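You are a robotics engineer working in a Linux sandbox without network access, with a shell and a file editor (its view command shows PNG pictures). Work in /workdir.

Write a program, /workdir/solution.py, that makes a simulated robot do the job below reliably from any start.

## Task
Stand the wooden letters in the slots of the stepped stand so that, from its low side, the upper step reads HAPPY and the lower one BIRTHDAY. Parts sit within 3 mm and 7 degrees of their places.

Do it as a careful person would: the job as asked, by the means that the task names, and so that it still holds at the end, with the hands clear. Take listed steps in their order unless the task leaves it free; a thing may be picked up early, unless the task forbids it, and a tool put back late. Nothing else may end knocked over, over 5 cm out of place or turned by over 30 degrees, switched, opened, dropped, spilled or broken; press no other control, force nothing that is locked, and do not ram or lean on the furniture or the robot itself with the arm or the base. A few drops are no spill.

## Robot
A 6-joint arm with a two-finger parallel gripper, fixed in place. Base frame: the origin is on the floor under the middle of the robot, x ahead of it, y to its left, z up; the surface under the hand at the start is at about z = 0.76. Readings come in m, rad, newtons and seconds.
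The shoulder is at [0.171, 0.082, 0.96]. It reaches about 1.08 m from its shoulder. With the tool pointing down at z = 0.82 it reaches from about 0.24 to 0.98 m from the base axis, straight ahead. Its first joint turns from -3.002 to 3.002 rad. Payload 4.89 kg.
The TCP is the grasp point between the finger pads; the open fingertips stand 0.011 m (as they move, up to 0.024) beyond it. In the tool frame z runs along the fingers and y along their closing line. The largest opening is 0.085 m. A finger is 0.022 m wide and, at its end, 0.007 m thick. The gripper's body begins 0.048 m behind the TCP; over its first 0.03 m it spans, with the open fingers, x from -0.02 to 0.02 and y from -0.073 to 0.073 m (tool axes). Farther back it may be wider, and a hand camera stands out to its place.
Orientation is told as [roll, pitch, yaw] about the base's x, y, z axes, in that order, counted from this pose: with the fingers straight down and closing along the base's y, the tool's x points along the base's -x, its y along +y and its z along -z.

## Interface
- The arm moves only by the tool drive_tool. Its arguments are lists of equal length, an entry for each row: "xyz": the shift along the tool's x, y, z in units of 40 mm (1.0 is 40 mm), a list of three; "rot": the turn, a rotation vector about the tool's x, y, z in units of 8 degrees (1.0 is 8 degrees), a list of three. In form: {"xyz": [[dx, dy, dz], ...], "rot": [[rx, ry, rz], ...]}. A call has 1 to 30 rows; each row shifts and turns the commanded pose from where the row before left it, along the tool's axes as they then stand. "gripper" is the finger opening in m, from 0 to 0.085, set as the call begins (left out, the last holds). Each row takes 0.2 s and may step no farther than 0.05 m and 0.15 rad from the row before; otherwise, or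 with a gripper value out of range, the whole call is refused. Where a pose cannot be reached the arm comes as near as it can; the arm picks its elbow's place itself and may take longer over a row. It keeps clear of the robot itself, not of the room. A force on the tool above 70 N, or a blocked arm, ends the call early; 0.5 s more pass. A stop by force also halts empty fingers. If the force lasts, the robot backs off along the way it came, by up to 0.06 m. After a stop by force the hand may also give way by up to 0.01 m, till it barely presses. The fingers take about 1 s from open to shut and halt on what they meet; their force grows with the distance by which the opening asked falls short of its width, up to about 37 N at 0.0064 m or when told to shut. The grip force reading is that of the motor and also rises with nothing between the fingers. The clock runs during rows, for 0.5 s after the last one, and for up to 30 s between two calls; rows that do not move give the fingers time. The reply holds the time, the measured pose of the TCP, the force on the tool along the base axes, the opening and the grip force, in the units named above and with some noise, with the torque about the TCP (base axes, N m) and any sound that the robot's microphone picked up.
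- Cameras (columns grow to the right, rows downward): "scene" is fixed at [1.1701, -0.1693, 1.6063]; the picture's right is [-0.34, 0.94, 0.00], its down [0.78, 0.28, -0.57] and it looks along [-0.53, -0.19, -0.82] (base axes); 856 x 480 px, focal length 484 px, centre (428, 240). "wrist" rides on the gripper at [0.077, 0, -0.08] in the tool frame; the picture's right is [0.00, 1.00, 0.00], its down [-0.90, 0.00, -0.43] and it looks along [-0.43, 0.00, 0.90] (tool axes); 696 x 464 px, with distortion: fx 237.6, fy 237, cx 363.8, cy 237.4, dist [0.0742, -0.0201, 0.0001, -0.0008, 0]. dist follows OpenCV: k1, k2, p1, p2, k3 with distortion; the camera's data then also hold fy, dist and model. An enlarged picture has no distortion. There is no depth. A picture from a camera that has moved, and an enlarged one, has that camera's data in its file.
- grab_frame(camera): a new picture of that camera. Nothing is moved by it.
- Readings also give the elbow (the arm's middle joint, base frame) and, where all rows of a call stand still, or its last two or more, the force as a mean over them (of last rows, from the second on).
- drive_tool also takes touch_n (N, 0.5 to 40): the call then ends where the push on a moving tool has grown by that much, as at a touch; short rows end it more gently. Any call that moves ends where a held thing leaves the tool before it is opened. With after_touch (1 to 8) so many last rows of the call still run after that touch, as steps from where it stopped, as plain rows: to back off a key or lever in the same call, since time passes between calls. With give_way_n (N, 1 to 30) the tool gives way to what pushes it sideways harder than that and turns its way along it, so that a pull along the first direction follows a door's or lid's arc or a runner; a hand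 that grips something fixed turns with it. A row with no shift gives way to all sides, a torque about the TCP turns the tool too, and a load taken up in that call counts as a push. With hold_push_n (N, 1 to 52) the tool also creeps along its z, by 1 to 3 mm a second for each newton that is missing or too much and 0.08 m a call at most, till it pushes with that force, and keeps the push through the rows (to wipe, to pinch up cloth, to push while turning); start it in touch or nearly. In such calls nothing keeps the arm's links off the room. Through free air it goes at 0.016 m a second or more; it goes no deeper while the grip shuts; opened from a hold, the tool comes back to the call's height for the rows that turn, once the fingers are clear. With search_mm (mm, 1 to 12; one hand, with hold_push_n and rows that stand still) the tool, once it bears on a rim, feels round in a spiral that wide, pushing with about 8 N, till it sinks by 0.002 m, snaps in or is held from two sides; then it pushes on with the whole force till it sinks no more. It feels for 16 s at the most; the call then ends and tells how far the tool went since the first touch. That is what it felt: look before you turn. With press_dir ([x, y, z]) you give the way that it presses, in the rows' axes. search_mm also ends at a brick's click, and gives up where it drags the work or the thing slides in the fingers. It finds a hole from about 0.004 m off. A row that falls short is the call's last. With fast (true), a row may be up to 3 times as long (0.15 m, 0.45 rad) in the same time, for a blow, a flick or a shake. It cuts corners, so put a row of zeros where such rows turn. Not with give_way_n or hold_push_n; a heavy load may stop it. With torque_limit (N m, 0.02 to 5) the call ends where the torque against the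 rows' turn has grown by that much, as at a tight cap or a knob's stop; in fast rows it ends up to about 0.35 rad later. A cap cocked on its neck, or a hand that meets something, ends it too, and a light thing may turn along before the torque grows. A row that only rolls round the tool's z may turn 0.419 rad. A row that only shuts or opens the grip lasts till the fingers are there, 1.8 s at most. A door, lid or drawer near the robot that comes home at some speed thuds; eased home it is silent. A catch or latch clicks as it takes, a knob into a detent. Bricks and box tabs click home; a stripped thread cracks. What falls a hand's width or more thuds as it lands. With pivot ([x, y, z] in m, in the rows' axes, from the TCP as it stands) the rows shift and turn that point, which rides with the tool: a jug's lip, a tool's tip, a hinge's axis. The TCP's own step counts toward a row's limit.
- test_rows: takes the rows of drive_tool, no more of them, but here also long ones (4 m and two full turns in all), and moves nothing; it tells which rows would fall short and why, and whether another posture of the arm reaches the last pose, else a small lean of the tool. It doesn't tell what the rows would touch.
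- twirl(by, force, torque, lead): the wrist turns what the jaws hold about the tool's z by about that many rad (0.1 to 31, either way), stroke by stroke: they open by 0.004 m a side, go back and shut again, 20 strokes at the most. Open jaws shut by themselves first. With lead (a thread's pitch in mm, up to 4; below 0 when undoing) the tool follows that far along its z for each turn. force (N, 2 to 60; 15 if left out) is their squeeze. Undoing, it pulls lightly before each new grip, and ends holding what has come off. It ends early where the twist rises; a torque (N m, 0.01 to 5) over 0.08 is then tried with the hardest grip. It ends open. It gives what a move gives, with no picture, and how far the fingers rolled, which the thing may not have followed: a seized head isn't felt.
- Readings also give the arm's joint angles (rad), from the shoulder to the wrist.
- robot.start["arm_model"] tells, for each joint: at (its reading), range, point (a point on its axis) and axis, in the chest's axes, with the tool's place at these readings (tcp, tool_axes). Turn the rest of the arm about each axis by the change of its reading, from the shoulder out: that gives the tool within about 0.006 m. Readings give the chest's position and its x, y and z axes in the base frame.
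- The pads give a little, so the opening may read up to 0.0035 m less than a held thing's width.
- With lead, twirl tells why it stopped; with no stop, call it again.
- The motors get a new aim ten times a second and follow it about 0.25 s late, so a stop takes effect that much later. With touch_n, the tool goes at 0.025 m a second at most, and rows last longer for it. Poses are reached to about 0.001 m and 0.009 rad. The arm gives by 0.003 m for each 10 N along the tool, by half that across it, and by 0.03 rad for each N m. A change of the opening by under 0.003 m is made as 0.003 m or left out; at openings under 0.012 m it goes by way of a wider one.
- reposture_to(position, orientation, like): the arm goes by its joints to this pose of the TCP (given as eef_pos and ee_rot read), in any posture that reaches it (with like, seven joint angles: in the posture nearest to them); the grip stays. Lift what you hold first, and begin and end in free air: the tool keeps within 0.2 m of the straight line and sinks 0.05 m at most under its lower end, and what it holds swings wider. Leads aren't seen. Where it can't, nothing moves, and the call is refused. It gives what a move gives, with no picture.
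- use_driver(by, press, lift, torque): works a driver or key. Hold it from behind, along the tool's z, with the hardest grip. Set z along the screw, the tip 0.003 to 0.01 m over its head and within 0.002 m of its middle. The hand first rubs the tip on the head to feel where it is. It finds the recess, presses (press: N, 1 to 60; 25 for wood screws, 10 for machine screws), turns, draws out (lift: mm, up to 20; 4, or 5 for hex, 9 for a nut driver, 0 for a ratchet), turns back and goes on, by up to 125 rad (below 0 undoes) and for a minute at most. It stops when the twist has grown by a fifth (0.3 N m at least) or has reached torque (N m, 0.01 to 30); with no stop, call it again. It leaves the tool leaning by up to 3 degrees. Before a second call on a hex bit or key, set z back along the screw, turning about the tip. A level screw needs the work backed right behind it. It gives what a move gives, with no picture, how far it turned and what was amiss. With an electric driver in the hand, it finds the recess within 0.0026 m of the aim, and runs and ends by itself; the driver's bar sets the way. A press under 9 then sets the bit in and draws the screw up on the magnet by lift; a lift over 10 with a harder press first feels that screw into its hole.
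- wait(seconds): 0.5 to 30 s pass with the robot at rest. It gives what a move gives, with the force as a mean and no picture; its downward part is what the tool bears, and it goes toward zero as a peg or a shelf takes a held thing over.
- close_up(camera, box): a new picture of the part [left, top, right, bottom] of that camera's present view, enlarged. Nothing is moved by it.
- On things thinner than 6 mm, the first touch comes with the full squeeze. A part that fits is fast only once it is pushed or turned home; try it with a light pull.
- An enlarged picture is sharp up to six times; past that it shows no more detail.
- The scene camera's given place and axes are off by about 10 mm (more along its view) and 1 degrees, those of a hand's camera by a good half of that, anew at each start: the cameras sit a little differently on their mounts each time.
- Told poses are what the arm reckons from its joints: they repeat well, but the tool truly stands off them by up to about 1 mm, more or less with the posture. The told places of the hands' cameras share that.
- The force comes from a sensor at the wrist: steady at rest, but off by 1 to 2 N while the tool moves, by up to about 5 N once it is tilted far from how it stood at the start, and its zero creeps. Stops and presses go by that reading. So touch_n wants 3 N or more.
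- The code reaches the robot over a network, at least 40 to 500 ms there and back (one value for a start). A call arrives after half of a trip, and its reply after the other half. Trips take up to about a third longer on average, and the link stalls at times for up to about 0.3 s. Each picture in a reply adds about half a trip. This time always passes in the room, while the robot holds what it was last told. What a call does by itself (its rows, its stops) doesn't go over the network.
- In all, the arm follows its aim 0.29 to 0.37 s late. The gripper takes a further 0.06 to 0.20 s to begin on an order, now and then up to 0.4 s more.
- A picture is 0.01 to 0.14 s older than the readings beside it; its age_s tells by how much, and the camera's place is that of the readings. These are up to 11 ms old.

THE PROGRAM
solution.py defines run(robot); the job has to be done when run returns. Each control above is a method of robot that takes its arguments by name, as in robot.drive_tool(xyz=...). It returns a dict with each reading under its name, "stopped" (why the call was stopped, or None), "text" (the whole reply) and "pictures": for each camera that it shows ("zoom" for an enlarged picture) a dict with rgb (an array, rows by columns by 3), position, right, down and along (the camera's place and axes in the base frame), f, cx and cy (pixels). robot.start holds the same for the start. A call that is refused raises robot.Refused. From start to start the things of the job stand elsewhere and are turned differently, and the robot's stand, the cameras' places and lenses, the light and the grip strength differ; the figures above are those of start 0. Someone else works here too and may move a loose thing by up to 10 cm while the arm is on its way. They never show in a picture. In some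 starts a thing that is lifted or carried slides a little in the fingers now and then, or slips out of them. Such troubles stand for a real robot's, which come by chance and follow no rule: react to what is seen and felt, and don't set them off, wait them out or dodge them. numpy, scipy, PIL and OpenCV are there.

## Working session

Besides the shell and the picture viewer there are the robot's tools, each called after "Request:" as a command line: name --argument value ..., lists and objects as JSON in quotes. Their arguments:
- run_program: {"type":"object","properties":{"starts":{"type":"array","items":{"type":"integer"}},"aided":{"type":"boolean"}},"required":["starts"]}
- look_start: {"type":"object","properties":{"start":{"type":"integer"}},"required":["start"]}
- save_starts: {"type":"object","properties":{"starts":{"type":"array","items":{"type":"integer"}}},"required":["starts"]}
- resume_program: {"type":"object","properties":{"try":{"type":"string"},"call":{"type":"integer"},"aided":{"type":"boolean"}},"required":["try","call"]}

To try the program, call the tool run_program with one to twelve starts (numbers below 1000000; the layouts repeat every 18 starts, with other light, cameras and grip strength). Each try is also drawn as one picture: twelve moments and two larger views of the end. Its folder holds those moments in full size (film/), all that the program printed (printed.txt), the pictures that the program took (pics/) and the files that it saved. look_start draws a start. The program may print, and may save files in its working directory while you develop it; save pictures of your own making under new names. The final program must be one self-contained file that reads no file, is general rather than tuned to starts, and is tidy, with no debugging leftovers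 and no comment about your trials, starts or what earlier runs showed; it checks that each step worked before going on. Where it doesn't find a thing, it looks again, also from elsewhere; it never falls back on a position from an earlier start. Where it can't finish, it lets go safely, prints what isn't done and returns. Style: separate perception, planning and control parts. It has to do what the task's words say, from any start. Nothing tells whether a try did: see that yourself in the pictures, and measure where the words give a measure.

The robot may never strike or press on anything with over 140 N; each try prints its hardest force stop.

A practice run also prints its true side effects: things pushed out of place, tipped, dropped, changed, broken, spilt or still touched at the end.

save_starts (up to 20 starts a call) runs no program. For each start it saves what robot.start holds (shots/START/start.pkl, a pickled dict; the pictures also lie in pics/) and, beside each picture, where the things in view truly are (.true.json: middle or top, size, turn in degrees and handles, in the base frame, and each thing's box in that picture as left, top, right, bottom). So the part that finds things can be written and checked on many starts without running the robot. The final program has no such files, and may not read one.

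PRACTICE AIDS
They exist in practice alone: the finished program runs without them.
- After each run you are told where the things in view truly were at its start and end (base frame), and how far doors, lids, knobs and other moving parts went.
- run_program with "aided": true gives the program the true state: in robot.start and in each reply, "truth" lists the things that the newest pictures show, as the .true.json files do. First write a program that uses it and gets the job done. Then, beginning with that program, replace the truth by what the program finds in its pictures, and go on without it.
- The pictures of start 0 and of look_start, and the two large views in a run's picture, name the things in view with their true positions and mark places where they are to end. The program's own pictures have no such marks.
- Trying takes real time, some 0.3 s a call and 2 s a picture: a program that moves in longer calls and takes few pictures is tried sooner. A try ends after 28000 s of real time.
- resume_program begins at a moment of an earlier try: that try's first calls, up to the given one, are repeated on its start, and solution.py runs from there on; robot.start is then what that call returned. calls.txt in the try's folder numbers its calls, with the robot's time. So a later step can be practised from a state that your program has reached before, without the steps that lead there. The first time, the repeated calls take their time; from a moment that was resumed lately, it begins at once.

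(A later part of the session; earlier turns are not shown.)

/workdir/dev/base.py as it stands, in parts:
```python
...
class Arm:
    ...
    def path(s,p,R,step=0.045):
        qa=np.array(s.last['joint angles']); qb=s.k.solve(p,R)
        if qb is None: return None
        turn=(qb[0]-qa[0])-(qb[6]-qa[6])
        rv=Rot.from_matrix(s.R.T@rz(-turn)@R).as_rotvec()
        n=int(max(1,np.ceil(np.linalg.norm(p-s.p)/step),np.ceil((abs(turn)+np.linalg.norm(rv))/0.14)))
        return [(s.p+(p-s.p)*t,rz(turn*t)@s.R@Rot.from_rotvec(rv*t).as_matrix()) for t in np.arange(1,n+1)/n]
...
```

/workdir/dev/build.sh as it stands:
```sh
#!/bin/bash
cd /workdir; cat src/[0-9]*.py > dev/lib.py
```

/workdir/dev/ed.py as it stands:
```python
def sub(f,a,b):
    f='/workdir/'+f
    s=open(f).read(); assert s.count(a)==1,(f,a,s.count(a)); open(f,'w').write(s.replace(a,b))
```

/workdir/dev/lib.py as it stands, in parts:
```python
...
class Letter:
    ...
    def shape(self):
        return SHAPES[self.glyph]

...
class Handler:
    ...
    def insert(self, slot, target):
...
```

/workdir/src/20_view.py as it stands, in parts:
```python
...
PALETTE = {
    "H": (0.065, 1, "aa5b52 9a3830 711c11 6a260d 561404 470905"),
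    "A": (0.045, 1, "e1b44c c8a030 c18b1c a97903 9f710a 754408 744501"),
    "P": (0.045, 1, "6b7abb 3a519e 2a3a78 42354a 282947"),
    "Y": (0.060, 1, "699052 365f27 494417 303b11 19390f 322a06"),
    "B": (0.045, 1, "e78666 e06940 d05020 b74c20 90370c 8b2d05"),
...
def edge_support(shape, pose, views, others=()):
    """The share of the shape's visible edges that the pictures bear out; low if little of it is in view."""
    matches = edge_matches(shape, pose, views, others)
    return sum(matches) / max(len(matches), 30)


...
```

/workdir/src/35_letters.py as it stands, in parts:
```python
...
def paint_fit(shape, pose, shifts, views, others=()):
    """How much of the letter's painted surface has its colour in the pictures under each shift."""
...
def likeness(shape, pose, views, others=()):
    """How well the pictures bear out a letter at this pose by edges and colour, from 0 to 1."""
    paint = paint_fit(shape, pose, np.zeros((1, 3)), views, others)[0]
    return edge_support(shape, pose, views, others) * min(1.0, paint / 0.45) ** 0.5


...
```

```bash
cd /workdir && cat src/20_view.py; cat dev/t16.py dev/t17.py dev/t14.py
```

```text
# ======================================================================================
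# Perception
# ======================================================================================

TABLE_RGB = np.array([190.0, 125.0, 60.0])
# Each surface as it looks from lit to shaded where the table looks like TABLE_RGB: (spread, share, colours).
PALETTE = {
    "H": (0.065, 1, "aa5b52 9a3830 711c11 6a260d 561404 470905"),
    "A": (0.045, 1, "e1b44c c8a030 c18b1c a97903 9f710a 754408 744501"),
    "P": (0.045, 1, "6b7abb 3a519e 2a3a78 42354a 282947"),
    "Y": (0.060, 1, "699052 365f27 494417 303b11 19390f 322a06"),
    "B": (0.045, 1, "e78666 e06940 d05020 b74c20 90370c 8b2d05"),
    "I": (0.045, 1, "668f88 467d79 625d47 29605c 2e4137"),
    "R": (0.040, 1, "ea91a3 d76d87 93424e 8e4738 6b2929"),
    "T": (0.040, 1, "9f7db5 885da7 6c408b 542d42 37181c"),
    "D": (0.028, 1, "f0e8dc d0c3b4 b0a490 97816c 846349 504338"),
    "table": (0.028, 8, "e0b8a0 c79a7a b98153 ba7c42 be7c33 c88a30 b77223 a0612e 9d5b21 8e4e12 70400e"),
    "dark": (0.045, 2, "6b5549 624634 432815 2d1c11 321904 1c0d05"),
}
SURFACES = list(PALETTE)


def tone(rgb):
    """Hue and saturation as two numbers, and a little of the brightness as a third."""
    root = np.sqrt(np.asarray(rgb, np.float32) / np.float32(TABLE_RGB) + 0.03)
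    red, green, blue = np.moveaxis(root / root.mean(-1, keepdims=True), -1, 0)
    return np.stack([1.3 * (red - green), 0.6 * (blue - green), 0.25 * np.log(root.mean(-1))], -1)


def grid(*ticks):
    return np.stack(np.meshgrid(*ticks, indexing="ij"), -1)


@lru_cache
def surface_odds():
    """For each surface and each of 64 x 64 x 64 colours, the chance (0 to 255) that the colour shows it."""
    tones, densities = tone(grid(*[np.arange(2, 256, 4)] * 3).reshape(-1, 3)), []
    for spread, share, colours in PALETTE.values():
        known = tone([list(bytes.fromhex(colour)) for colour in colours.split()])
        nearness = [np.exp(-0.5 * ((tones - shade) ** 2).sum(1) / spread ** 2) for shade in known]
        densities.append(share * np.mean(nearness, 0) / spread ** 2)
    return np.uint8(255 * np.array(densities) / (np.sum(densities, 0) + 0.3))


@dataclass
class Mount:
    """How a camera truly sits, in the frame that the robot tells for it, and how the table looks to it."""
    offset: np.ndarray = field(default_factory=lambda: np.eye(4))
    table_rgb: np.ndarray = field(default_factory=TABLE_RGB.copy)


def told_camera(picture):
    axes = np.column_stack([picture["right"], picture["down"], picture["along"]])
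    return make_pose(Rotation.from_matrix(axes).as_matrix(), picture["position"])


def sample(image, pixels):
    pixels = np.float32(pixels)
    return cv2.remap(image, pixels[..., 0], pixels[..., 1], cv2.INTER_LINEAR, borderMode=cv2.BORDER_REPLICATE)


class View:
    """An undistorted picture with its camera, and the parts of the robot that may be in the way."""

    def __init__(self, picture, mount, in_the_way=()):
        self.rgb = np.asarray(picture["rgb"], np.uint8)
        self.size = np.array(self.rgb.shape[1::-1])
        self.focal = picture["f"]
        self.centre = np.array([picture["cx"], picture["cy"]]) - 0.5
        self.told, self.mount, self.in_the_way = told_camera(picture), mount, list(in_the_way)
        self.smooth = cv2.GaussianBlur(np.float32(self.rgb), (0, 0), 0.8)
        self.level = float(np.percentile(self.smooth[::4, ::4].max(2), 75)) + 1
        self.edge_maps = {}

    @property
    def camera(self):
        return self.told @ self.mount.offset

    @property
    def eye(self):
        return self.camera[:3, 3]

    def pixels(self, in_camera):
        return in_camera[..., :2] / np.maximum(in_camera[..., 2:], 1e-3) * self.focal + self.centre

    def project(self, points):
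        return self.pixels(apply(inverse(self.camera), points))

    def scale_at(self, point):
        """Pixels per metre."""
        return self.focal / max(apply(inverse(self.camera), point)[2], 1e-3)

    def inside(self, pixels, margin=3):
        return ((pixels >= margin) & (pixels <= self.size - 1 - margin)).all(-1)

    def shows(self, points, others=()):
        seen = self.inside(self.project(points))
        for box in self.in_the_way + list(others):
            seen &= ~box.hides(points, self.eye)
        return seen

    def cover(self, boxes):
        """The mask of the pixels that these boxes take up."""
        mask = np.zeros(self.rgb.shape[:2], np.uint8)
        for box in boxes:
            outline = self.project(box.corners()).clip(-1e4, 1e4)
            cv2.fillConvexPoly(mask, cv2.convexHull(np.int32(outline.round())), 1)
        return mask > 0

    def edges_of(self, shape, pose, others=()):
        """The visible edge points of a shape: in its own frame, as pixels, and their normals in the picture."""
        points, tangents = shape.edges(apply(inverse(pose), self.eye))
        seen = self.shows(apply(pose, points), others)
        points, tangents = points[seen], tangents[seen]
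        pixels = self.project(apply(pose, points))
        run = self.project(apply(pose, points + tangents * MM)) - pixels
        long = np.linalg.norm(run, axis=1) > 0.2 * MM * self.scale_at(apply(pose, shape.middle))
        return points[long], pixels[long], unit(run[long, ::-1] * (-1, 1))

    @cached_property
    def colours(self):
        """Each pixel's place in surface_odds, with the light's colour and the exposure taken out."""
        rgb = self.smooth * np.float32(TABLE_RGB / self.mount.table_rgb)
        coarse = rgb[::4, ::4]
        wood = np.linalg.norm(tone(coarse)[..., :2], axis=2) < 0.07
        gain = TABLE_RGB.sum() / np.percentile(coarse[wood].sum(1), 55) if wood.mean() > 0.05 else 1.0
        return np.int32(np.clip(rgb * np.clip(gain, 0.6, 1.6), 0, 255) / 4) @ np.int32([4096, 64, 1])

    def chance_of(self, surface, pixels):
        cells = np.int32(np.clip(pixels + 0.5, 0, self.size - 1))
        return surface_odds()[SURFACES.index(surface)][self.colours[cells[..., 1], cells[..., 0]]] / np.float32(255)

    def clear_at(self, pixels, boxes=()):
        """Which pixels lie in the picture and are taken up neither by the robot nor by the boxes."""
        cells = np.int32(np.clip(pixels + 0.5, 0, self.size - 1))
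        return self.inside(pixels) & ~self.cover(self.in_the_way + list(boxes))[cells[..., 1], cells[..., 0]]

    def _map_edges(self, shrink):
        """For each of eight directions, how much more of an edge lies at a pixel than round about it."""
        small = cv2.resize(self.smooth, tuple(-(-self.size // shrink)), interpolation=cv2.INTER_AREA)
        dx, dy = (cv2.Sobel(small, cv2.CV_32F, *order, scale=1 / 8) / self.level for order in ((1, 0), (0, 1)))
        xx, xy, yy = ((a * b).sum(2) for a, b in ((dx, dx), (dx, dy), (dy, dy)))
        strength, angle = xx + yy, np.arctan2(2 * xy, xx - yy)
        clear = strength / (strength + 0.025 ** 2)
        maps = []
        for direction in np.arange(8) * np.pi / 4:
            fitting = clear * np.clip(np.cos(angle - direction), 0, 1) ** 3
            near = cv2.GaussianBlur(cv2.dilate(np.float32(fitting), np.ones((2, 2))), (0, 0), 0.8)
            near = (near + near[np.r_[1:len(near), -1]][:, np.r_[1:near.shape[1], -1]]) / 2
            maps.append(np.int8(120 * (near - 0.7 * cv2.blur(near, (15, 15)))))
        return np.stack(maps)

    def edge_scores(self, pixels, normals, shrink=1):
        """Looks up the edge maps of the picture made so many times smaller; what lies outside scores nothing."""
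        if shrink not in self.edge_maps:
            self.edge_maps[shrink] = self._map_edges(shrink)
        direction = np.int32(np.round(np.arctan2(normals[..., 1], normals[..., 0]) * 8 / np.pi)) % 8
        cells = np.int32(np.clip(pixels + 0.5, 0, self.size - 1)) // shrink
        return self.edge_maps[shrink][direction, cells[..., 1], cells[..., 0]] * self.inside(pixels) / 120

    def nearest_edges(self, pixels, normals, reach):
        """For each pixel, the offset along its normal to the likeliest edge, and how clear that edge is (0 to 1)."""
        offsets = np.arange(-2 * reach - 1.5, 2 * reach + 1.6, 0.5)
        line = pixels[:, None] + offsets[:, None] * normals[:, None]
        beside = normals[:, None, ::-1] * (-1, 1)
        profile = sum(sample(self.smooth, line + k * beside) for k in (-1.5, 0, 1.5)) / 3
        slope = np.linalg.norm(profile[:, 2:] - profile[:, :-2], axis=2) / self.level
        before, here, after, offsets = slope[:, :-2], slope[:, 1:-1], slope[:, 2:], offsets[2:-2]
        clear = here ** 2 / (here ** 2 + 0.03 ** 2) * ((here >= before) & (here > after))
        best = (clear * here ** 0.3 * np.exp(-0.5 * (offsets / reach) ** 2)).argmax(1)
        before, here, after, clear = (a[np.arange(len(best)), best] for a in (before, here, after, clear))
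        fraction = 0.25 * (before - after) / np.minimum(before - 2 * here + after, -1e-6)
        return offsets[best] + np.clip(fraction, -1, 1), clear


score_of = itemgetter(0)
ON_TABLE = np.array([0.02, 0.02, 0.0003, 0.002, 0.002, 0.3])


def nudged(pose, middle, step, axes=np.eye(3)):
    """The pose after a shift and a turn about a point of the thing, both given along these axes."""
    rotation = turn(axes @ step[3:6]) @ pose[:3, :3]
    return make_pose(rotation, apply(pose, middle) + axes @ step[:3] - rotation @ middle)


def align(shape, pose, views, spread, reaches_mm, others=(), axes=np.eye(3), mount_spread=None):
    """Fits a shape's edges to those of the pictures. The spread tells how far the pose may be off in shift and
    turn. With a mount_spread, the mount that the views share is corrected as well."""
    spread = np.array(spread) if mount_spread is None else np.r_[spread, mount_spread]
    mounts = [view.mount.offset for view in views]
    step = np.zeros(len(spread))

    def mount_at(index, step):
        return mounts[index] if mount_spread is None else mounts[index] @ make_pose(turn(step[9:]), step[6:9])

    def projected(matches, step):
        moved = nudged(pose, shape.middle, step, axes)
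        return np.concatenate([
            (views[i].pixels(apply(inverse(views[i].told @ mount_at(i, step)) @ moved, points)) * normals).sum(1)
            for i, points, normals, *_ in matches])

    for reach_mm in reaches_mm:
        matches, moved = [], nudged(pose, shape.middle, step, axes)
        for i, view in enumerate(views):
            points, pixels, normals = view.edges_of(shape, moved, others)
            if len(points) >= 10:
                reach = max(1.0, reach_mm * MM * view.scale_at(apply(moved, points.mean(0))))
                offsets, clear = view.nearest_edges(pixels, normals, reach)
                matches.append((i, points, normals, (pixels * normals).sum(1) + offsets, clear,
                                np.full(len(points), reach / 2)))
        if not matches:
            break
        target, clear, width = (np.concatenate([match[k] for match in matches]) for k in (3, 4, 5))
        here = projected(matches, step)
        slopes = np.column_stack([(projected(matches, step + 1e-5 * e) - here) / 1e-5 for e in np.eye(len(step))])
        change = np.zeros(len(step))
        for _ in range(4):
            misses = (target - here - slopes @ change) / width
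            weights = clear / (1 + misses ** 2) / (3 * width) ** 2
            change = np.linalg.solve(slopes.T @ (slopes * weights[:, None]) + np.diag(spread ** -2),
                                     slopes.T @ (weights * (target - here)) - step / spread ** 2)
        step += change
        for i, view in enumerate(views):
            view.mount.offset = mount_at(i, step)
    return nudged(pose, shape.middle, step, axes)


def edge_matches(shape, pose, views, others=()):
    """For each visible edge point of the shape, how well the pictures bear it out, from 0 to 1."""
    matches = []
    for view in views:
        points, pixels, normals = view.edges_of(shape, pose, others)
        if len(points):
            reach = max(0.8, 0.5 * MM * view.scale_at(apply(pose, points.mean(0))))
            offsets, clear = view.nearest_edges(pixels, normals, reach)
            matches.extend(clear * np.exp(-0.5 * (offsets / reach) ** 2))
    return matches


def edge_support(shape, pose, views, others=()):
    """The share of the shape's visible edges that the pictures bear out; low if little of it is in view."""
    matches = edge_matches(shape, pose, views, others)
    return sum(matches) / max(len(matches), 30)


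def shifts_within(reach, step, heights=(0.0,)):
    ticks = np.arange(-round(reach / step), round(reach / step) + 1) * step
    shifts = grid(ticks, ticks, heights).reshape(-1, 3)
    return shifts[np.linalg.norm(shifts[:, :2], axis=1) < reach + step / 2]


def shifted_pixels(view, points, shifts):
    """The pixels of the points under each shift, as an array of shifts by points."""
    back = inverse(view.camera)
    return view.pixels(np.float32(apply(back, points)) + np.float32(shifts @ back[:3, :3].T)[:, None])


def edge_fit(shape, pose, shifts, views, others=()):
    """How well the shape's edges meet those of the pictures under each shift."""
    total, count = np.zeros(len(shifts)), 0
    step = np.linalg.norm(np.diff(shifts, axis=0), axis=1).min()
    for view in views:
        points, _, normals = view.edges_of(shape, pose, others)
        if len(points):
            points = apply(pose, points)
            shrink = 2 ** int(np.clip(np.log2(step * view.scale_at(points.mean(0)) / 1.8), 0, 3))
            total += view.edge_scores(shifted_pixels(view, points, shifts), normals, shrink).sum(1)
            count += len(points)
    return total / max(count, 30)


def best_distinct(tries, count, distance, angle):
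    """The poses of the best (score, pose) tries, leaving out those close to a better one."""
    chosen = []
    for _, pose in sorted(tries, key=score_of, reverse=True):
        if len(chosen) < count and all(np.greater(pose_gap(pose, other), (distance, angle)).any() for other in chosen):
            chosen.append(pose)
    return chosen
from replay import *
import ds,lib
for run in sys.argv[1:]:
    i=int(run.split('start')[1])%18; L=ds.true_letters(ds.load(i)); R=Replay(run)
    t=float(open(R.dir+'/log.txt').readline().split()[0])+0.6; V=R.at(t,40,0.085); w=World(R.stand); full=R.world([])
    for sc,l in standing_sightings('D',V,table_area(R.stand[:3,3],0.7,5*MM),w):
        if sc<0.4: continue
        o=near(w.boxes(),l.middle); ch=best_views(V,l.middle,o); sh=l.shape
        pts=[apply(l.pose,sh.paint[sh.sees(sh.paint,apply(inverse(l.pose),v.eye))]) for v in ch]
        code=np.concatenate([v.colours[tuple(np.int32(v.project(p)+.5).clip(0,v.size-1).T[::-1])] for v,p in zip(ch,pts)])
        odds={s:int(surface_odds()[k][code].mean()/2.55) for k,s in enumerate(SURFACES) if surface_odds()[k][code].mean()>12}
        miss=code[surface_odds()[SURFACES.index('D')][code]<80]; rgb=np.stack([miss//4096,miss//64%64,miss%64],1)*4+2; rgb=rgb[np.argsort(rgb.sum(1))]
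        print(i,'true' if any(pose_gap(q,l.pose)[0]<0.006 for g,q in L) else 'FALSE',round(sc,2),'edges',round(edge_support(sh,l.pose,ch,o),2),odds,'open',bool(in_the_open(l.pose[:3,3],full)),np.round(l.middle,2),' '.join(bytes(np.uint8(np.median(c,0))).hex() for c in np.array_split(rgb,5) if len(c)),flush=True)
from ds import *
for i in (10,12,16,5):
  for g,k in (('P',10),('H',8),('A',9),('Y',12),('T',3)):
    D=load(i); w0=pickle.load(open(f'/tmp/world{i}.pkl','rb')); rng=np.random.default_rng(i+k)
    w=World(w0.stand,clutter=w0.clutter,outline=w0.outline); P=Planner(w,Kinematics(D['start']))
    for s in SLOTS[:8]+(SLOTS[11:12] if k>8 else []):
        if s is not SLOTS[k]: w.add(Letter(s.glyph,s.seat(w.stand)))
    opts=[q for rest in lying_poses(SHAPES[g]) for yaw in range(0,360,90) if abs((q:=flat_pose(rng.uniform(-.08,.08),-0.004,0.029,yaw*DEG)@rest)[1,1])>0.9]
    q=opts[rng.integers(len(opts))]; w.add(Letter(g,w.stand@q)); log=[]; t=time.time()
    for _ in range(16):
        m=P.next_move()
        if not m: break
        log.append(m.letter.glyph+('' if m.slot else '*')); m.letter.pose=m.target; m.letter.parkings+=not m.slot; w.note_seat(m.letter)
    print(i,g,np.round(q[2,:3],1),'ok' if not w.loose() else 'BAD',' '.join(log),round(time.time()-t),flush=True)
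from replay import *
import ds
for run in sys.argv[1:]:
    i=int(run.split('start')[1])%18; L=ds.true_letters(ds.load(i))
    s=Replay.__new__(Replay); s.files=rp.pictures(run); s.dir=glob.glob(f'/workdir/runs/{run}')[0]
    s.times={int(l.split()[0]):float(l.split()[1]) for l in open(s.dir+'/calls.txt')}
    s.mount=Mount(); s.in_tool=make_pose(Rotation.from_matrix(np.column_stack([[0,1,0],[-.902,0,-.431],[-.431,0,.902]])).as_matrix(),(0.077,0,-0.08))
    t=float(open(s.dir+'/log.txt').readline().split()[0])+0.6
    V=[s.view(c,0.085) for c in s.files if s.times[c]<=t]
    guess=find_stand(V[:24:3][1:]+V[:1]); telling=[v for v in V if v.shows(apply(guess,STAND.points)).mean()>0.4]
    stand=calibrate(telling,guess); s.mount.table_rgb=table_colour(telling,stand); w=World(stand); S=[]
    def rec(*a):
        out=list(standing_sightings(*a)); S.extend(out); return out
    def good(l): return any(g==l.glyph and pose_gap(q,l.pose)[0]<0.006 and (pose_gap(q,l.pose)[1]<0.1 or g in SYMMETRIC and pose_gap(q,l.pose)[1]>3.04) for g,q in L)
    find_missing(w,V,table_area(stand[:3,3],0.7,5*MM),[rec]); map_table(V,w)
    print(i,'missing',w.missing(),'bad',[l.glyph for l in w.letters if not good(l)],'low',[(l.glyph,round(s*100)) for s,l in S if good(l) and s<0.66],'false',[(l.glyph,round(s*100)) for s,l in S if s>0.45 and not good(l)],'room',round(min(w.clutter.query(l.pose[:3,3])[0] for l in w.letters)*1000),flush=True)
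```

```bash
cd /workdir && ls runs | tail -40; cat dev/replay.py; cat dev/hook.py; cat src/25_stand.py src/40_clutter.py
```

```text
013_start0
014_start29
014_start36
015_start38
015_start44
015_start46
015_start47
015_start51
015_start52
016_start52
017_start52
017_start55
017_start57
017_start58
017_start59
017_start60
018_start73
018_start75
018_start76
018_start77
018_start78
018_start79
018_start80
018_start81
018_start84
018_start85
018_start86
018_start89
019_start79
019_start84
019_start85
019_start86
019_start93
019_start94
020_start100
020_start102
020_start103
020_start104
020_start105
020_start106
import sys,os; sys.path.insert(0,'/workdir/dev')
from lib import *
import lib,pickle,time,rp,glob
class Replay:
    def __init__(s,run,start_pose=None):
        s.files=rp.pictures(run); s.dir=glob.glob(f'/workdir/runs/{run}*')[0]
        s.times={int(l.split()[0]):float(l.split()[1]) for l in open(s.dir+'/calls.txt')}
        s.mount=Mount(); s.in_tool=make_pose(Rotation.from_matrix(np.column_stack([[0,1,0],[-.902,0,-.431],[-.431,0,.902]])).as_matrix(),(0.077,0,-0.08))
        cache=f'/tmp/replay_{os.path.basename(s.dir)}.pkl'
        if not os.path.exists(cache):
            t=float(open(s.dir+'/log.txt').readline().split()[0])+0.6
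            V=[s.view(c,0.085) for c in s.files if s.times[c]<=t]
            guess=find_stand(V[:24:3][1:]+V[:1]); telling=[v for v in V if v.shows(apply(guess,STAND.points)).mean()>0.4]
            stand=calibrate(telling,guess); s.mount.table_rgb=table_colour(telling,stand); w=World(stand)
            find_missing(w,V,table_area(stand[:3,3],0.7,5*MM),[standing_sightings]); map_table(V,w)
            pickle.dump((s.mount.offset,s.mount.table_rgb,stand,[(l.glyph,l.pose) for l in w.letters],w.clutter.data,w.outline),open(cache,'wb'))
        s.mount.offset,s.mount.table_rgb,s.stand,s.letters,s.clutter,s.outline=pickle.load(open(cache,'rb'))
    def world(s,letters=None,stand=None):
        w=World(s.stand if stand is None else stand,clutter=cKDTree(s.clutter),outline=s.outline)
        for g,p in s.letters if letters is None else letters: w.add(Letter(g,p))
        return w
    def view(s,call,opening=0.03):
        p=rp.load(s.files[call]); tool=told_camera(p)@inverse(s.in_tool)
        v=View(p,s.mount,[b.grown(3*MM).placed(tool) for b in finger_boxes(opening+7*MM)+HAND_BODY[:1]]); v.tool=tool; v.call=call; return v
    def at(s,t,n,opening=0.03): return [s.view(c,opening) for c in [c for c in s.files if s.times[c]<=t+0.6][-n:]]
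def tell(l): return (l.glyph,np.round(l.middle,3).tolist(),round(np.arccos(np.clip(l.pose[2,2],-1,1))/DEG),l.slot is not None)


# ---- development hook: logs the steps and compares with the truth where it is given
import pickle, time
LOG=open('log.txt','w'); JOB=[]; T0=time.time()
def say(*a): _print(round(JOB[0].arm.reading['clock']),*a,file=LOG,flush=True)
_print=print
def print(*a,**k):
    _print(*a,**k)
    if 'file' not in k: say('>>',*a)
def wrap(owner,name,after):
    f=owner[name] if isinstance(owner,dict) else getattr(owner,name)
    def g(*a,**k):
        r=f(*a,**k); after(r,*a,**k); return r
    if isinstance(owner,dict): owner[name]=g
    else: setattr(owner,name,g)
G=globals()
def delta(a,b):
    d=inverse(a)@b; m=apply(d,LETTER_MIDDLE)-LETTER_MIDDLE; return ' '.join(f'{v:.1f}' for v in m*1000)+' | '+' '.join(f'{v:.1f}' for v in turn_vector(d[:3,:3])/DEG)
def tell(l): return (l.glyph,np.int32(apply(inverse(JOB[0].scout.world.stand),l.middle)*1000).tolist(),round(np.arccos(np.clip(l.pose[2,2],-1,1))/DEG),round(np.arcsin(np.clip(l.pose[2,1],-1,1))/DEG))
wrap(G,'refine_along',lambda r,l,d,ds,view,o: say('  along',ds[1],l.glyph,round(r[0],2),delta(l.pose,r[1])))
wrap(G,'refine_letter',lambda r,l,view,o: say('  sight',l.glyph,round(r[0],2),delta(l.pose,r[1])))
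RE=[]
wrap(G,'recheck_letter',lambda r,l,views,w: RE.append(f'{l.glyph}{round(r[0]*100)}'+(f'({delta(l.pose,r[1])})' if np.greater(pose_gap(l.pose,r[1]),(2.5*MM,4*DEG)).any() else '')))
wrap(G,'follow_stand',lambda r,views,w: say('  stand',round(r[0],2),delta(w.stand,r[1])))
wrap(G,'calibrate',lambda r,views,guess: say('calibrated',len(views),np.round(r[:3,3],4),round(yaw_of(r)/DEG,2),np.round(np.percentile([edge_support(STAND,r,[v]) for v in views],[0,15,50]),2)))
def _logged(f):
    def g(glyph,views,area,world):
        out=list(f(glyph,views,area,world))
        if world.clutter is not None: say('  ',f.__name__[:6],[(round(float(s),2),*tell(l)) for s,l in out if s>0.3])
        else: RE.append(glyph+'/'.join(str(round(s*100)) for s,l in out))
        return out
    return g
for _n in ('seated_sightings','standing_sightings','fallen_sightings'): G[_n]=_logged(G[_n])
def _found(r,w,views,area,f):
    say('LOOKED',len(views),' '.join(RE),'missing',w.missing(),[tell(l) for l in w.loose() if not l.upright]); RE.clear()
wrap(G,'find_missing',_found)
def _move(m,p):
    if m: say('MOVE',m.letter.glyph,'slot' if m.slot else 'park' if m.target[2,2]>0.9 else 'lay',round(m.grasp.span*1000),'tilt',round(np.arccos(min(1,-(m.letter.pose@m.grasp.tool)[2,2]))/DEG),'cost',round(m.cost,1),np.round(m.letter.middle,3),'real',round(time.time()-T0))
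    else: say('NO MOVE',[tell(l) for l in p.world.loose()],'real',round(time.time()-T0))
    if not m and p.world.loose(): pickle.dump(p.world,open(f'world{round(JOB[0].arm.reading["clock"])}.pkl','wb')) if False else np.save(f'world{round(JOB[0].arm.reading["clock"])}.npy',dict(stand=p.world.stand,letters=[(l.glyph,l.pose) for l in p.world.letters],clutter=p.world.clutter.data,outline=p.world.outline),allow_pickle=True)
wrap(Planner,'next_move',_move)
wrap(Handler,'lower_onto',lambda r,j,target: say('  lower',round(r*1000,1),delta(target,j.arm.pose@j.grip)))
wrap(Arm,'wiggle_down',lambda r,a,radius: say('  WIGGLE',radius*1000))
wrap(Job,'__init__',lambda r,j,robot: JOB.append(j))


def peaks(scores, spacing, count):
    """Indices of the highest local maxima."""
    found = np.argwhere((scores == ndimage.maximum_filter(scores, spacing)) & (scores > scores.min()))
    return found[np.argsort(-scores[tuple(found.T)])[:count]]


def dark_bars(view, count=3):
    """Poses at which the picture has a dark bar of the stand's size with brighter table on all four sides."""
    cell = 6 * MM
    ticks = np.arange(-1.3, 1.3, cell)
    plane = grid(ticks, ticks, [TABLE_Z + 0.04])[:, :, 0]
    pixels = view.project(plane)
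    red = np.log(sample(view.smooth[..., 0], pixels) + 10)
    known = view.clear_at(pixels) & (abs(np.linalg.norm(plane[..., :2], axis=2) - 0.75) < 0.55)
    middle, found = (len(ticks) - 1) / 2, []
    for yaw in np.arange(0, 180, 4):
        rotation = cv2.getRotationMatrix2D((middle, middle), -float(yaw), 1)
        value, weight = (cv2.warpAffine(np.float32(a), rotation, red.shape) for a in (red * known, known))

        def mean(length, width, along=0, across=0, unknown=np.nan):
            size = (round(width / cell), round(length / cell))
            share = cv2.blur(weight, size)
            means = np.where(share > 0.5, cv2.blur(value, size) / (share + 1e-6), unknown)
            return np.roll(means, (round(along / cell), round(across / cell)), (0, 1))

        inner = np.max([mean(0.11, 0.065, along, unknown=9) for along in (-0.115, 0, 0.115)], 0)
        sides = np.minimum(mean(0.3, 0.03, 0, 0.085, 0), mean(0.3, 0.03, 0, -0.085, 0))
        ends = np.minimum(mean(0.03, 0.07, 0.22, 0, 4.5), mean(0.03, 0.07, -0.22, 0, 4.5))
        contrast = np.minimum(sides - inner, 0.8) + np.minimum(ends - inner, 0.8) + 0.2 * (sides + ends - 2 * inner)
        for index in peaks(contrast, 21, count):
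            spot = turn(UP * yaw * DEG) @ np.append((index - middle) * cell, 0) + ticks.mean()
            found.append((contrast[tuple(index)], flat_pose(*spot[:2], TABLE_Z, yaw * DEG)))
    return best_distinct(found, count, 0.06, np.inf)


def stand_support(pose, views, others=()):
    """How well the pictures bear out the stand. Only its crosswise edges tell a shift along its length."""
    crosswise = np.mean(edge_matches(STAND_CROSSWISE, pose, views, others) + [0.6] * 5)
    return min(edge_support(STAND, pose, views, others), crosswise + 0.1)


def search_stand(views, guess, reach, turns_deg, spread=ON_TABLE, others=()):
    """How well the pictures bear out the stand near a guess, and its pose there."""
    shifts, tries = shifts_within(reach, 3 * MM), []
    for angle in turns_deg:
        pose = guess @ flat_pose(0, 0, 0, angle * DEG)
        fit = edge_fit(STAND, pose, shifts, views, others)
        tries += [(fit[i], shifted(pose, shifts[i])) for i in np.argsort(-fit)[:6]]
    poses = [align(STAND, pose, views, spread, (3, 2, 1.5, 1, 0.7, 0.5), others)
             for pose in best_distinct(tries, 4, 5 * MM, 2 * DEG)]
    return max(((stand_support(pose, views, others), pose) for pose in poses), key=score_of)


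UNCALIBRATED = np.array([0.02, 0.02, 0.01, 0.015, 0.015, 0.3])
NUDGED = np.array([0.004, 0.004, 0.0003, 0.001, 0.001, 0.02])
STAND_FOUND = 0.65


def follow_stand(views, world):
    """How well the pictures bear out the stand at or close to its last known pose, and its pose there."""
    others = world.letter_boxes()
    pose = align(STAND, world.stand, views, NUDGED / 2, (1.5, 1, 0.7, 0.5), others)
    support = stand_support(pose, views, others)
    if support < STAND_FOUND:
        better, elsewhere = search_stand(views, world.stand, 12 * MM, (-2, 0, 2), NUDGED, others)
        if better > support + 0.08:
            return better, elsewhere
    return support, pose


def find_stand(views):
    """The stand's rough pose from the first picture that shows it clearly, wherever it is; None if none does."""
    turns = [side + angle for side in (0, 180) for angle in np.arange(-7.5, 8, 1.5)]
    for view in views:
        support, pose = max((search_stand([view], bar, 0.033, turns, UNCALIBRATED) for bar in dark_bars(view)),
                            key=score_of, default=(0.0, None))
        if support > STAND_FOUND:
            return flat_pose(*pose[:2, 3], TABLE_Z, yaw_of(pose))
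    return None


def find_moved_stand(views, world):
    """The pose of a stand that has been pushed aside; None if it is not found."""
    support, pose = search_stand(views, world.stand, 0.105, np.arange(-21, 22, 1.5))
    return pose if support > STAND_FOUND else find_stand(views)


def calibrate(views, guess):
    """Finds how the hand's camera sits from views of the stand taken all round. Returns the stand's pose."""
    corners = np.vstack([box.corners() for box in STAND_BOXES])
    sightings = []
    for view in views:
        support, pose = search_stand([view], guess, 0.036, np.arange(-4.5, 5, 1.5), UNCALIBRATED)
        sightings.append(view.project(apply(pose, corners)) if support > 0.45 else None)
    spread = np.array([0.05, 0.05, 0.002, 0.001, 0.001, 0.1] + [0.006] * 3 + [0.01] * 3)

    def misses(step):
        views[0].mount.offset = make_pose(turn(step[9:]), step[6:9])
        points = apply(nudged(guess, STAND.middle, step), corners)
        return np.concatenate([step / spread] + [(view.project(points) - seen).ravel()
                                                 for view, seen in zip(views, sightings) if seen is not None])

    step = least_squares(misses, np.zeros(12), x_scale=spread, loss="soft_l1").x
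    misses(step)
    return align(STAND, nudged(guess, STAND.middle, step), views, spread[:6], (2, 1.5, 1, 0.7, 0.5, 0.5),
                 mount_spread=spread[6:])


def table_colour(views, stand):
    """The colour that the table round the stand has in these pictures."""
    points = apply(stand, grid(np.arange(-0.3, 0.3, 0.008), np.arange(-0.14, 0.1, 0.008), [0]).reshape(-1, 3))
    boxes = [box.grown(0.015).placed(stand) for box in STAND_BOXES]
    colours = [sample(view.smooth, view.project(points)[None])[0][view.shows(points, boxes)] for view in views]
    return np.median(np.vstack(colours), 0)


def carve(views, area, heights, known):
    """For each height over the area: in how many views bare table lies behind it, and in how many something else."""
    bare, other = np.zeros((2, len(heights), *area.shape[:2]), np.int16)
    for view in views:
        wood = surface_odds()[SURFACES.index("table")][view.colours] > 128
        label = np.where(ndimage.binary_erosion(wood, np.ones((3, 3))), 1, np.where(wood, 0, 2))
        label[view.cover(view.in_the_way + known)] = 0
        label = np.pad(label[1:-1, 1:-1], 1)
        pixels = shifted_pixels(view, area.reshape(-1, 3), np.outer(heights, UP))
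        cells = np.int32(np.clip(pixels + 0.5, 0, view.size - 1))
        seen = label[cells[..., 1], cells[..., 0]].reshape(bare.shape)
        bare += seen == 1
        other += seen == 2
    return bare, other


def column_heights(solid, flared_layers=8):
    """How many layers high things stand over each cell, with a margin. Low things may flare out like a bowl."""
    def tidied(layers, margin):
        layers = ndimage.grey_opening(ndimage.grey_closing(layers, 2), 4)
        return ndimage.grey_dilation(layers, footprint=np.hypot(*np.mgrid[-2:3, -2:3]) < margin)

    layer, flared = ndimage.binary_opening(solid[0], np.ones((3, 3))), np.zeros(solid.shape[1:], int)
    for level in range(flared_layers):
        layer = solid[level] & ndimage.binary_dilation(layer)
        flared[layer] = level + 1
    return np.maximum(tidied(np.cumprod(solid, 0).sum(0), 2.3), tidied(flared, 1.5))


def glass_rings(views, area):
    """Large circles on the table, as the rims of glass covers make them: centre and radius."""
    cell, points = area[1, 0, 0] - area[0, 0, 0], area.reshape(-1, 3)
    lines, weight = np.zeros((8, len(points)), np.float32), np.zeros(len(points), np.float32)
    for view in views:
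        pixels = view.project(points)
        seen = np.flatnonzero(view.clear_at(pixels))
        dx, dy = (view.project(points[seen] + step) - pixels[seen] for step in np.eye(3)[:2] * MM)
        sharpness = np.minimum(np.linalg.norm(dx, axis=1) * np.linalg.norm(dy, axis=1), 1)
        weight[seen] += sharpness
        for k, angle in enumerate(np.arange(8) * np.pi / 8):
            run = dy * np.cos(angle) - dx * np.sin(angle)
            lines[k, seen] += sharpness * view.edge_scores(pixels[seen], run[:, ::-1] * (-1, 1))
    lines = np.clip(lines / (weight + 0.3), 0, 0.15).reshape(8, *area.shape[:2])
    most, radii = np.zeros((2, *area.shape[:2]), np.float32)
    for radius in np.arange(0.07, 0.2, cell / 2):
        votes = np.zeros_like(most)
        for angle in np.arange(64) * np.pi / 32:
            offset = np.round(radius / cell * np.array([np.cos(angle), np.sin(angle)])).astype(int)
            votes += np.roll(lines[round(angle * 8 / np.pi) % 8], -offset, (0, 1)) / 64 / 0.15
        most, radii = np.maximum(most, votes), np.where(votes > most, radius, radii)
    return [(area[x, y], radii[x, y]) for x, y in peaks(most, 41, 8) if most[x, y] > 0.8]


def map_table(views, world):
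    """Gives the world the table's outline, and points that fill whatever else stands on the table."""
    area, heights = table_area(world.stand[:3, 3], 0.8, 8 * MM), np.arange(0, 0.26, 0.012)
    bare, other = carve(views, area, heights, [box.grown(4 * MM) for box in world.boxes()])
    wood = bare[0] > other[0]
    patches, _ = ndimage.label(ndimage.binary_opening(wood & (bare[0] >= 2), np.ones((3, 3))))
    table = patches == np.bincount(patches[patches > 0], minlength=2).argmax()
    hull = cv2.convexHull(np.int32(np.argwhere(table)[:, ::-1]))
    on_table = cv2.fillConvexPoly(np.zeros(table.shape, np.uint8), hull, 1) > 0
    world.outline = np.float32(area[hull[:, 0, 1], hull[:, 0, 0], :2])

    layers = column_heights((bare == 0) & (other >= 2) & ndimage.binary_erosion(on_table, iterations=2))
    points = [area[layers > level] + UP * height for level, height in enumerate(heights)]
    for centre, radius in glass_rings(views, table_area(world.stand[:3, 3], 0.66, 3 * MM)):
        distance = np.linalg.norm(area - centre, axis=2)
        if wood[distance < 0.9 * radius].mean() > 0.6 and all(
                np.linalg.norm(box.pose[:2, 3] - centre[:2]) > radius for box in world.boxes()):
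            angles = np.arange(0, 2 * np.pi, 6 * MM / radius)
            rim = centre + radius * np.column_stack([np.cos(angles), np.sin(angles), 0 * angles])
            disc = np.vstack([rim, area[distance < radius]])
            points += [disc + UP * height for height in np.linspace(0, 1.4 * radius, 24)]
    world.clutter = cKDTree(np.vstack(points + [[(0, 0, 0)]]))
```

```bash
cd /workdir && cat src/50_kin.py src/70_arm.py; history | tail -5; ls /tmp/*.log /tmp/*.txt 2>/dev/null | head
```

```text
# ======================================================================================
# Planning
# ======================================================================================

class Kinematics:
    """Closed-form joint angles of the arm in its elbow-up posture."""
    MIN_ELBOW, MAX_ROLL, MAX_SWING = 0.1, 3.0, 2.0
    SPARE = 0.12

    def __init__(self, start):
        model, chest = start["arm_model"], np.array(start["chest position"])
        points, axes = np.array(model["point"]) + chest, np.array(model["axis"])
        self.base = points[0]
        self.upper = np.linalg.norm(np.cross(points[3] - points[1], axes[1]))
        self.fore = np.linalg.norm(np.cross(points[4] - points[3], axes[1]))
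        self.side = (points[5] - points[0]) @ axes[1]
        self.wrist = abs((points[6] - points[5]) @ axes[5])
        self.hand = (model["tcp"] + chest - points[5]) @ axes[6]

    def solve(self, pose, spare=0.0):
        """Swing of the first joint, roll of the last, and points along wrist and forearm. None if the pose is out
        of reach, or leaves a joint less travel than is to be kept spare."""
        x, z = pose[:3, 0], pose[:3, 2]
        centre = pose[:3, 3] - self.hand * z - self.base
        distance = np.hypot(*centre[:2])
        if distance < 0.28 + spare / 6:
            return None
        swing = np.arctan2(centre[1], centre[0]) - np.arcsin(self.side / distance)
        ahead, left = np.array([np.cos(swing), np.sin(swing), 0]), np.array([-np.sin(swing), np.cos(swing), 0])
        link = unit(np.cross(z, left))
        end = centre - self.wrist * link
        out, up = end @ ahead, end[2]
        bend = (out ** 2 + up ** 2 - self.upper ** 2 - self.fore ** 2) / (2 * self.upper * self.fore)
        roll = np.arctan2(-x @ np.cross(z, link), -x @ link)
        if not (-0.9 + spare / 2 < bend < np.cos(self.MIN_ELBOW + spare) and abs(roll) < self.MAX_ROLL - spare
                and abs(swing) < self.MAX_SWING - spare and abs(z @ left) < 0.94 - spare / 3):
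            return None
        lift = np.arctan2(out, up) - np.arctan2(self.fore * np.sqrt(1 - bend ** 2), self.upper + self.fore * bend)
        elbow = self.upper * (np.sin(lift) * ahead + np.cos(lift) * UP)
        forearm = np.linspace(out * ahead + up * UP, elbow, 5)
        return swing, roll, self.base + np.vstack([centre, end, forearm])

    def reaches(self, *poses):
        return all(self.solve(pose, self.SPARE) is not None for pose in poses)

    def line(self, start, goal, stride, twist=0.13):
        """Poses along a straight way. The tool leans over by the shortest arc and rolls within its joint's range."""
        from_z, to_z = start[:3, 2], goal[:3, 2]
        lean = unit(np.cross(from_z, to_z)) * np.arccos(np.clip(from_z @ to_z, -1, 1))
        roll = yaw_of((turn(lean) @ start[:3, :3]).T @ goal[:3, :3])
        a, b = self.solve(start), self.solve(goal)
        if a is not None and b is not None:
            by_joints = (b[1] - a[1]) - (b[0] - a[0])
            roll += 2 * np.pi * round((by_joints - roll) / (2 * np.pi))
        shift = goal[:3, 3] - start[:3, 3]
        count = int(np.ceil(max(1, np.linalg.norm(shift) / stride, np.hypot(roll, np.linalg.norm(lean)) / twist)))
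        return [make_pose(turn(lean * share) @ start[:3, :3] @ turn(UP * roll * share), start[:3, 3] + shift * share)
                for share in np.arange(1, count + 1) / count]


# ======================================================================================
# Control
# ======================================================================================

class Setback(Exception):
    """A step did not go as planned."""


class Arm:
    """Moves the tool and works the fingers, and checks where they got to."""
    ROW_SHIFT, ROW_TURN, MAX_ROWS, TOUCH_N = 0.04, 8 * DEG, 30, 5

    def __init__(self, robot):
        self.robot, self.reading = robot, robot.start
        self.kinematics = Kinematics(robot.start)

    @property
    def pose(self):
        rotation = Rotation.from_euler("xyz", self.reading["ee_rot"]).as_matrix()
        return make_pose(rotation @ TOOL_DOWN, self.reading["eef_pos"])

    @property
    def opening(self):
        return float(np.clip(self.reading["grip_width"], 0, MAX_OPENING))

    def drive(self, poses, **options):
        """Runs through the poses from where the tool stands. Returns why it stopped early, or None."""
        steps = [inverse(a) @ b for a, b in zip([self.pose] + poses, poses)]
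        for first in range(0, len(steps), self.MAX_ROWS):
            rows = steps[first:first + self.MAX_ROWS]
            self.reading = self.robot.drive_tool(
                xyz=[(row[:3, 3] / self.ROW_SHIFT).tolist() for row in rows],
                rot=[(turn_vector(row[:3, :3]) / self.ROW_TURN).tolist() for row in rows], **options)
            if self.reading["stopped"]:
                return self.reading["stopped"]
        return None

    def move(self, *stations, stride=0.04, within=8 * MM):
        """Goes in straight lines through the stations and ends at the last one."""
        goal = stations[-1]
        for _ in range(3):
            poses = [self.pose]
            for station in stations:
                poses += self.kinematics.line(poses[-1], station, stride) + [station] * 2
            stop = self.drive(poses[1:])
            if stop:
                raise Setback(f"the arm {stop.split(';')[0]}")
            distance, angle = pose_gap(self.pose, goal)
            if distance < within and angle < 0.01 + 3 * within:
                return
            stations = [goal]
        if distance > within + 2 * MM or angle > 0.04:
            raise Setback("the arm did not get to where it was sent")

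    def feel_towards(self, goal, stride):
        """Creeps to the goal and stops at a touch. Returns why it stopped early, or None."""
        return self.drive(self.kinematics.line(self.pose, goal, stride), touch_n=self.TOUCH_N)

    def shift_by(self, offset):
        """A small correction. The arm makes no steps under a millimetre, so it goes by whole ones."""
        steps = np.trunc(offset / MM + 0.45 * np.sign(offset))
        if steps.any():
            self.drive([shifted(self.pose, steps * MM)] * 2)
        return steps.any()

    def grip(self, opening):
        self.drive([self.pose] * 3, gripper=float(min(opening, MAX_OPENING)))

    def wiggle_down(self, radius):
        """Presses down lightly and goes once round a small square, so that what is held finds its way in."""
        square = [(0, 0), (1, 0), (1, 1), (0, 1), (-1, 1), (-1, 0), (-1, -1), (0, -1), (1, -1), (1, 0), (0, 0)]
        self.drive([shifted(self.pose, np.r_[corner, 0] * radius) for corner in square],
                   hold_push_n=self.TOUCH_N, press_dir=(-UP @ self.pose[:3, :3]).tolist())


class HandCamera:
    """Takes views with the camera on the wrist."""

    def __init__(self, arm):
        self.arm, self.mount = arm, Mount()
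        self.lens = arm.robot.start["pictures"]["wrist"]
        self.size = np.array(np.shape(self.lens["rgb"])[1::-1])
        self.in_tool = inverse(arm.pose) @ told_camera(self.lens)

    def crop(self, centre, zoom):
        half = self.size / 2 / zoom
        centre = np.clip(centre, half, self.size - half)
        box = [int(round(edge)) for edge in (*(centre - half), *(centre + half))]
        picture = self.arm.robot.close_up(camera="wrist", box=box)["pictures"]["zoom"]
        hand = finger_boxes(self.arm.opening + 7 * MM) + HAND_BODY[:1]
        return View(picture, self.mount, [box.grown(3 * MM).placed(self.arm.pose) for box in hand])

    def wide(self):
        return self.crop(self.size / 2, 1)

    def panorama(self):
        """The whole view, and enlarged halves of its part above the fingers."""
        return [self.wide()] + [self.crop(self.size * (side, 0.3), 2) for side in (0.27, 0.75)]

    def close_on(self, point, span):
        """A view of a point that takes in about this span from top to bottom."""
        local = apply(inverse(self.arm.pose @ self.in_tool @ self.mount.offset), point)
        ray = local[:2] / max(local[2], 0.01)
        k1, k2 = self.lens.get("dist", (0, 0))[:2]
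        bulge = 1 + k1 * min(ray @ ray, 2) + k2 * min(ray @ ray, 2) ** 2
        zoom = self.size[1] / (self.lens["f"] * span / max(local[2], 0.01))
        return self.crop(ray * bulge * self.lens["f"] + (self.lens["cx"], self.lens["cy"]), np.clip(zoom, 1, 6))
/tmp/a.txt
/tmp/a0.txt
/tmp/a1.txt
/tmp/b.txt
/tmp/pa.txt
/tmp/pb.txt
```

```bash
cd /workdir && python3 - <<'E'
import sys; sys.path.insert(0,'dev')
from ed import sub
sub('src/35_letters.py','''    """How well the pictures bear out a letter at this pose by edges and colour, from 0 to 1."""
    paint = paint_fit(shape, pose, np.zeros((1, 3)), views, others)[0]
    return edge_support(shape, pose, views, others) * min(1.0, paint / 0.45) ** 0.5
''','''    """How well the pictures bear out a letter at this pose by edges and colour, from 0 to 1. Less is asked of
    white paint, which takes on the table's colour in the shade."""
    paint = paint_fit(shape, pose, np.zeros((1, 3)), views, others)[0]
    return edge_support(shape, pose, views, others) * min(1.0, paint / (0.3 if shape.glyph == WHITE else 0.45)) ** 0.5
''')
sub('src/20_view.py','''SURFACES = list(PALETTE)
''','''SURFACES, WHITE = list(PALETTE), "D"
''')
E
dev/build.sh; cd dev; export OMP_NUM_THREADS=1
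ls ../runs | awk -F'start' '{print $0, $2%18}' | tail -36 | tr '\n' ';'
```

```text
015_start44 8;015_start46 10;015_start47 11;015_start51 15;015_start52 16;016_start52 16;017_start52 16;017_start55 1;017_start57 3;017_start58 4;017_start59 5;017_start60 6;018_start73 1;018_start75 3;018_start76 4;018_start77 5;018_start78 6;018_start79 7;018_start80 8;018_start81 9;018_start84 12;018_start85 13;018_start86 14;018_start89 17;019_start79 7;019_start84 12;019_start85 13;019_start86 14;019_start93 3;019_start94 4;020_start100 10;020_start102 12;020_start103 13;020_start104 14;020_start105 15;020_start106 16;
```

```bash
cd /workdir/dev; export OMP_NUM_THREADS=1
(timeout 570 python3 t14.py 014_start36 018_start73 015_start38 018_start75 018_start76 018_start77 018_start78 019_start79 018_start80 > /tmp/a.txt 2>&1 &
timeout 570 python3 t14.py 018_start81 020_start100 015_start47 020_start102 020_start103 020_start104 020_start105 020_start106 018_start89 > /tmp/b.txt 2>&1; wait); cat /tmp/a.txt /tmp/b.txt
```

```text
0 missing [] bad [] low [] false [] room 120
1 missing [] bad [] low [] false [] room 67
2 missing [] bad [] low [('D', 63), ('H', 65), ('R', 65)] false [] room 60
3 missing [] bad [] low [('B', 65), ('H', 56), ('P', 66), ('R', 64)] false [] room 74
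4 missing [] bad [] low [('A', 63), ('A', 66), ('B', 64), ('H', 63), ('H', 60), ('P', 66), ('R', 61), ('Y', 62)] false [] room 67
5 missing [] bad [] low [('H', 65)] false [] room 80
6 missing [] bad [] low [('B', 63), ('H', 64), ('H', 65), ('P', 63), ('Y', 65)] false [] room 69
7 missing [] bad [] low [('H', 65), ('H', 66), ('P', 66)] false [] room 66
8 missing [] bad [] low [] false [] room 46
9 missing [] bad [] low [] false [('D', 57)] room 122
10 missing [] bad [] low [('H', 65)] false [] room 65
11 missing [] bad [] low [('A', 61), ('D', 60), ('H', 66), ('H', 62), ('P', 64), ('P', 66), ('R', 65), ('T', 66), ('Y', 62), ('Y', 65)] false [] room 44
12 missing [] bad [] low [('H', 66), ('H', 64)] false [] room 122
13 missing [] bad [] low [('H', 63)] false [] room 42
14 missing [] bad [] low [] false [('D', 50)] room 80
15 missing [] bad [] low [('D', 65)] false [('H', 46)] room 40
16 missing ['H'] bad [] low [] false [] room 80
17 missing [] bad [] low [('B', 62)] false [] room 89
```

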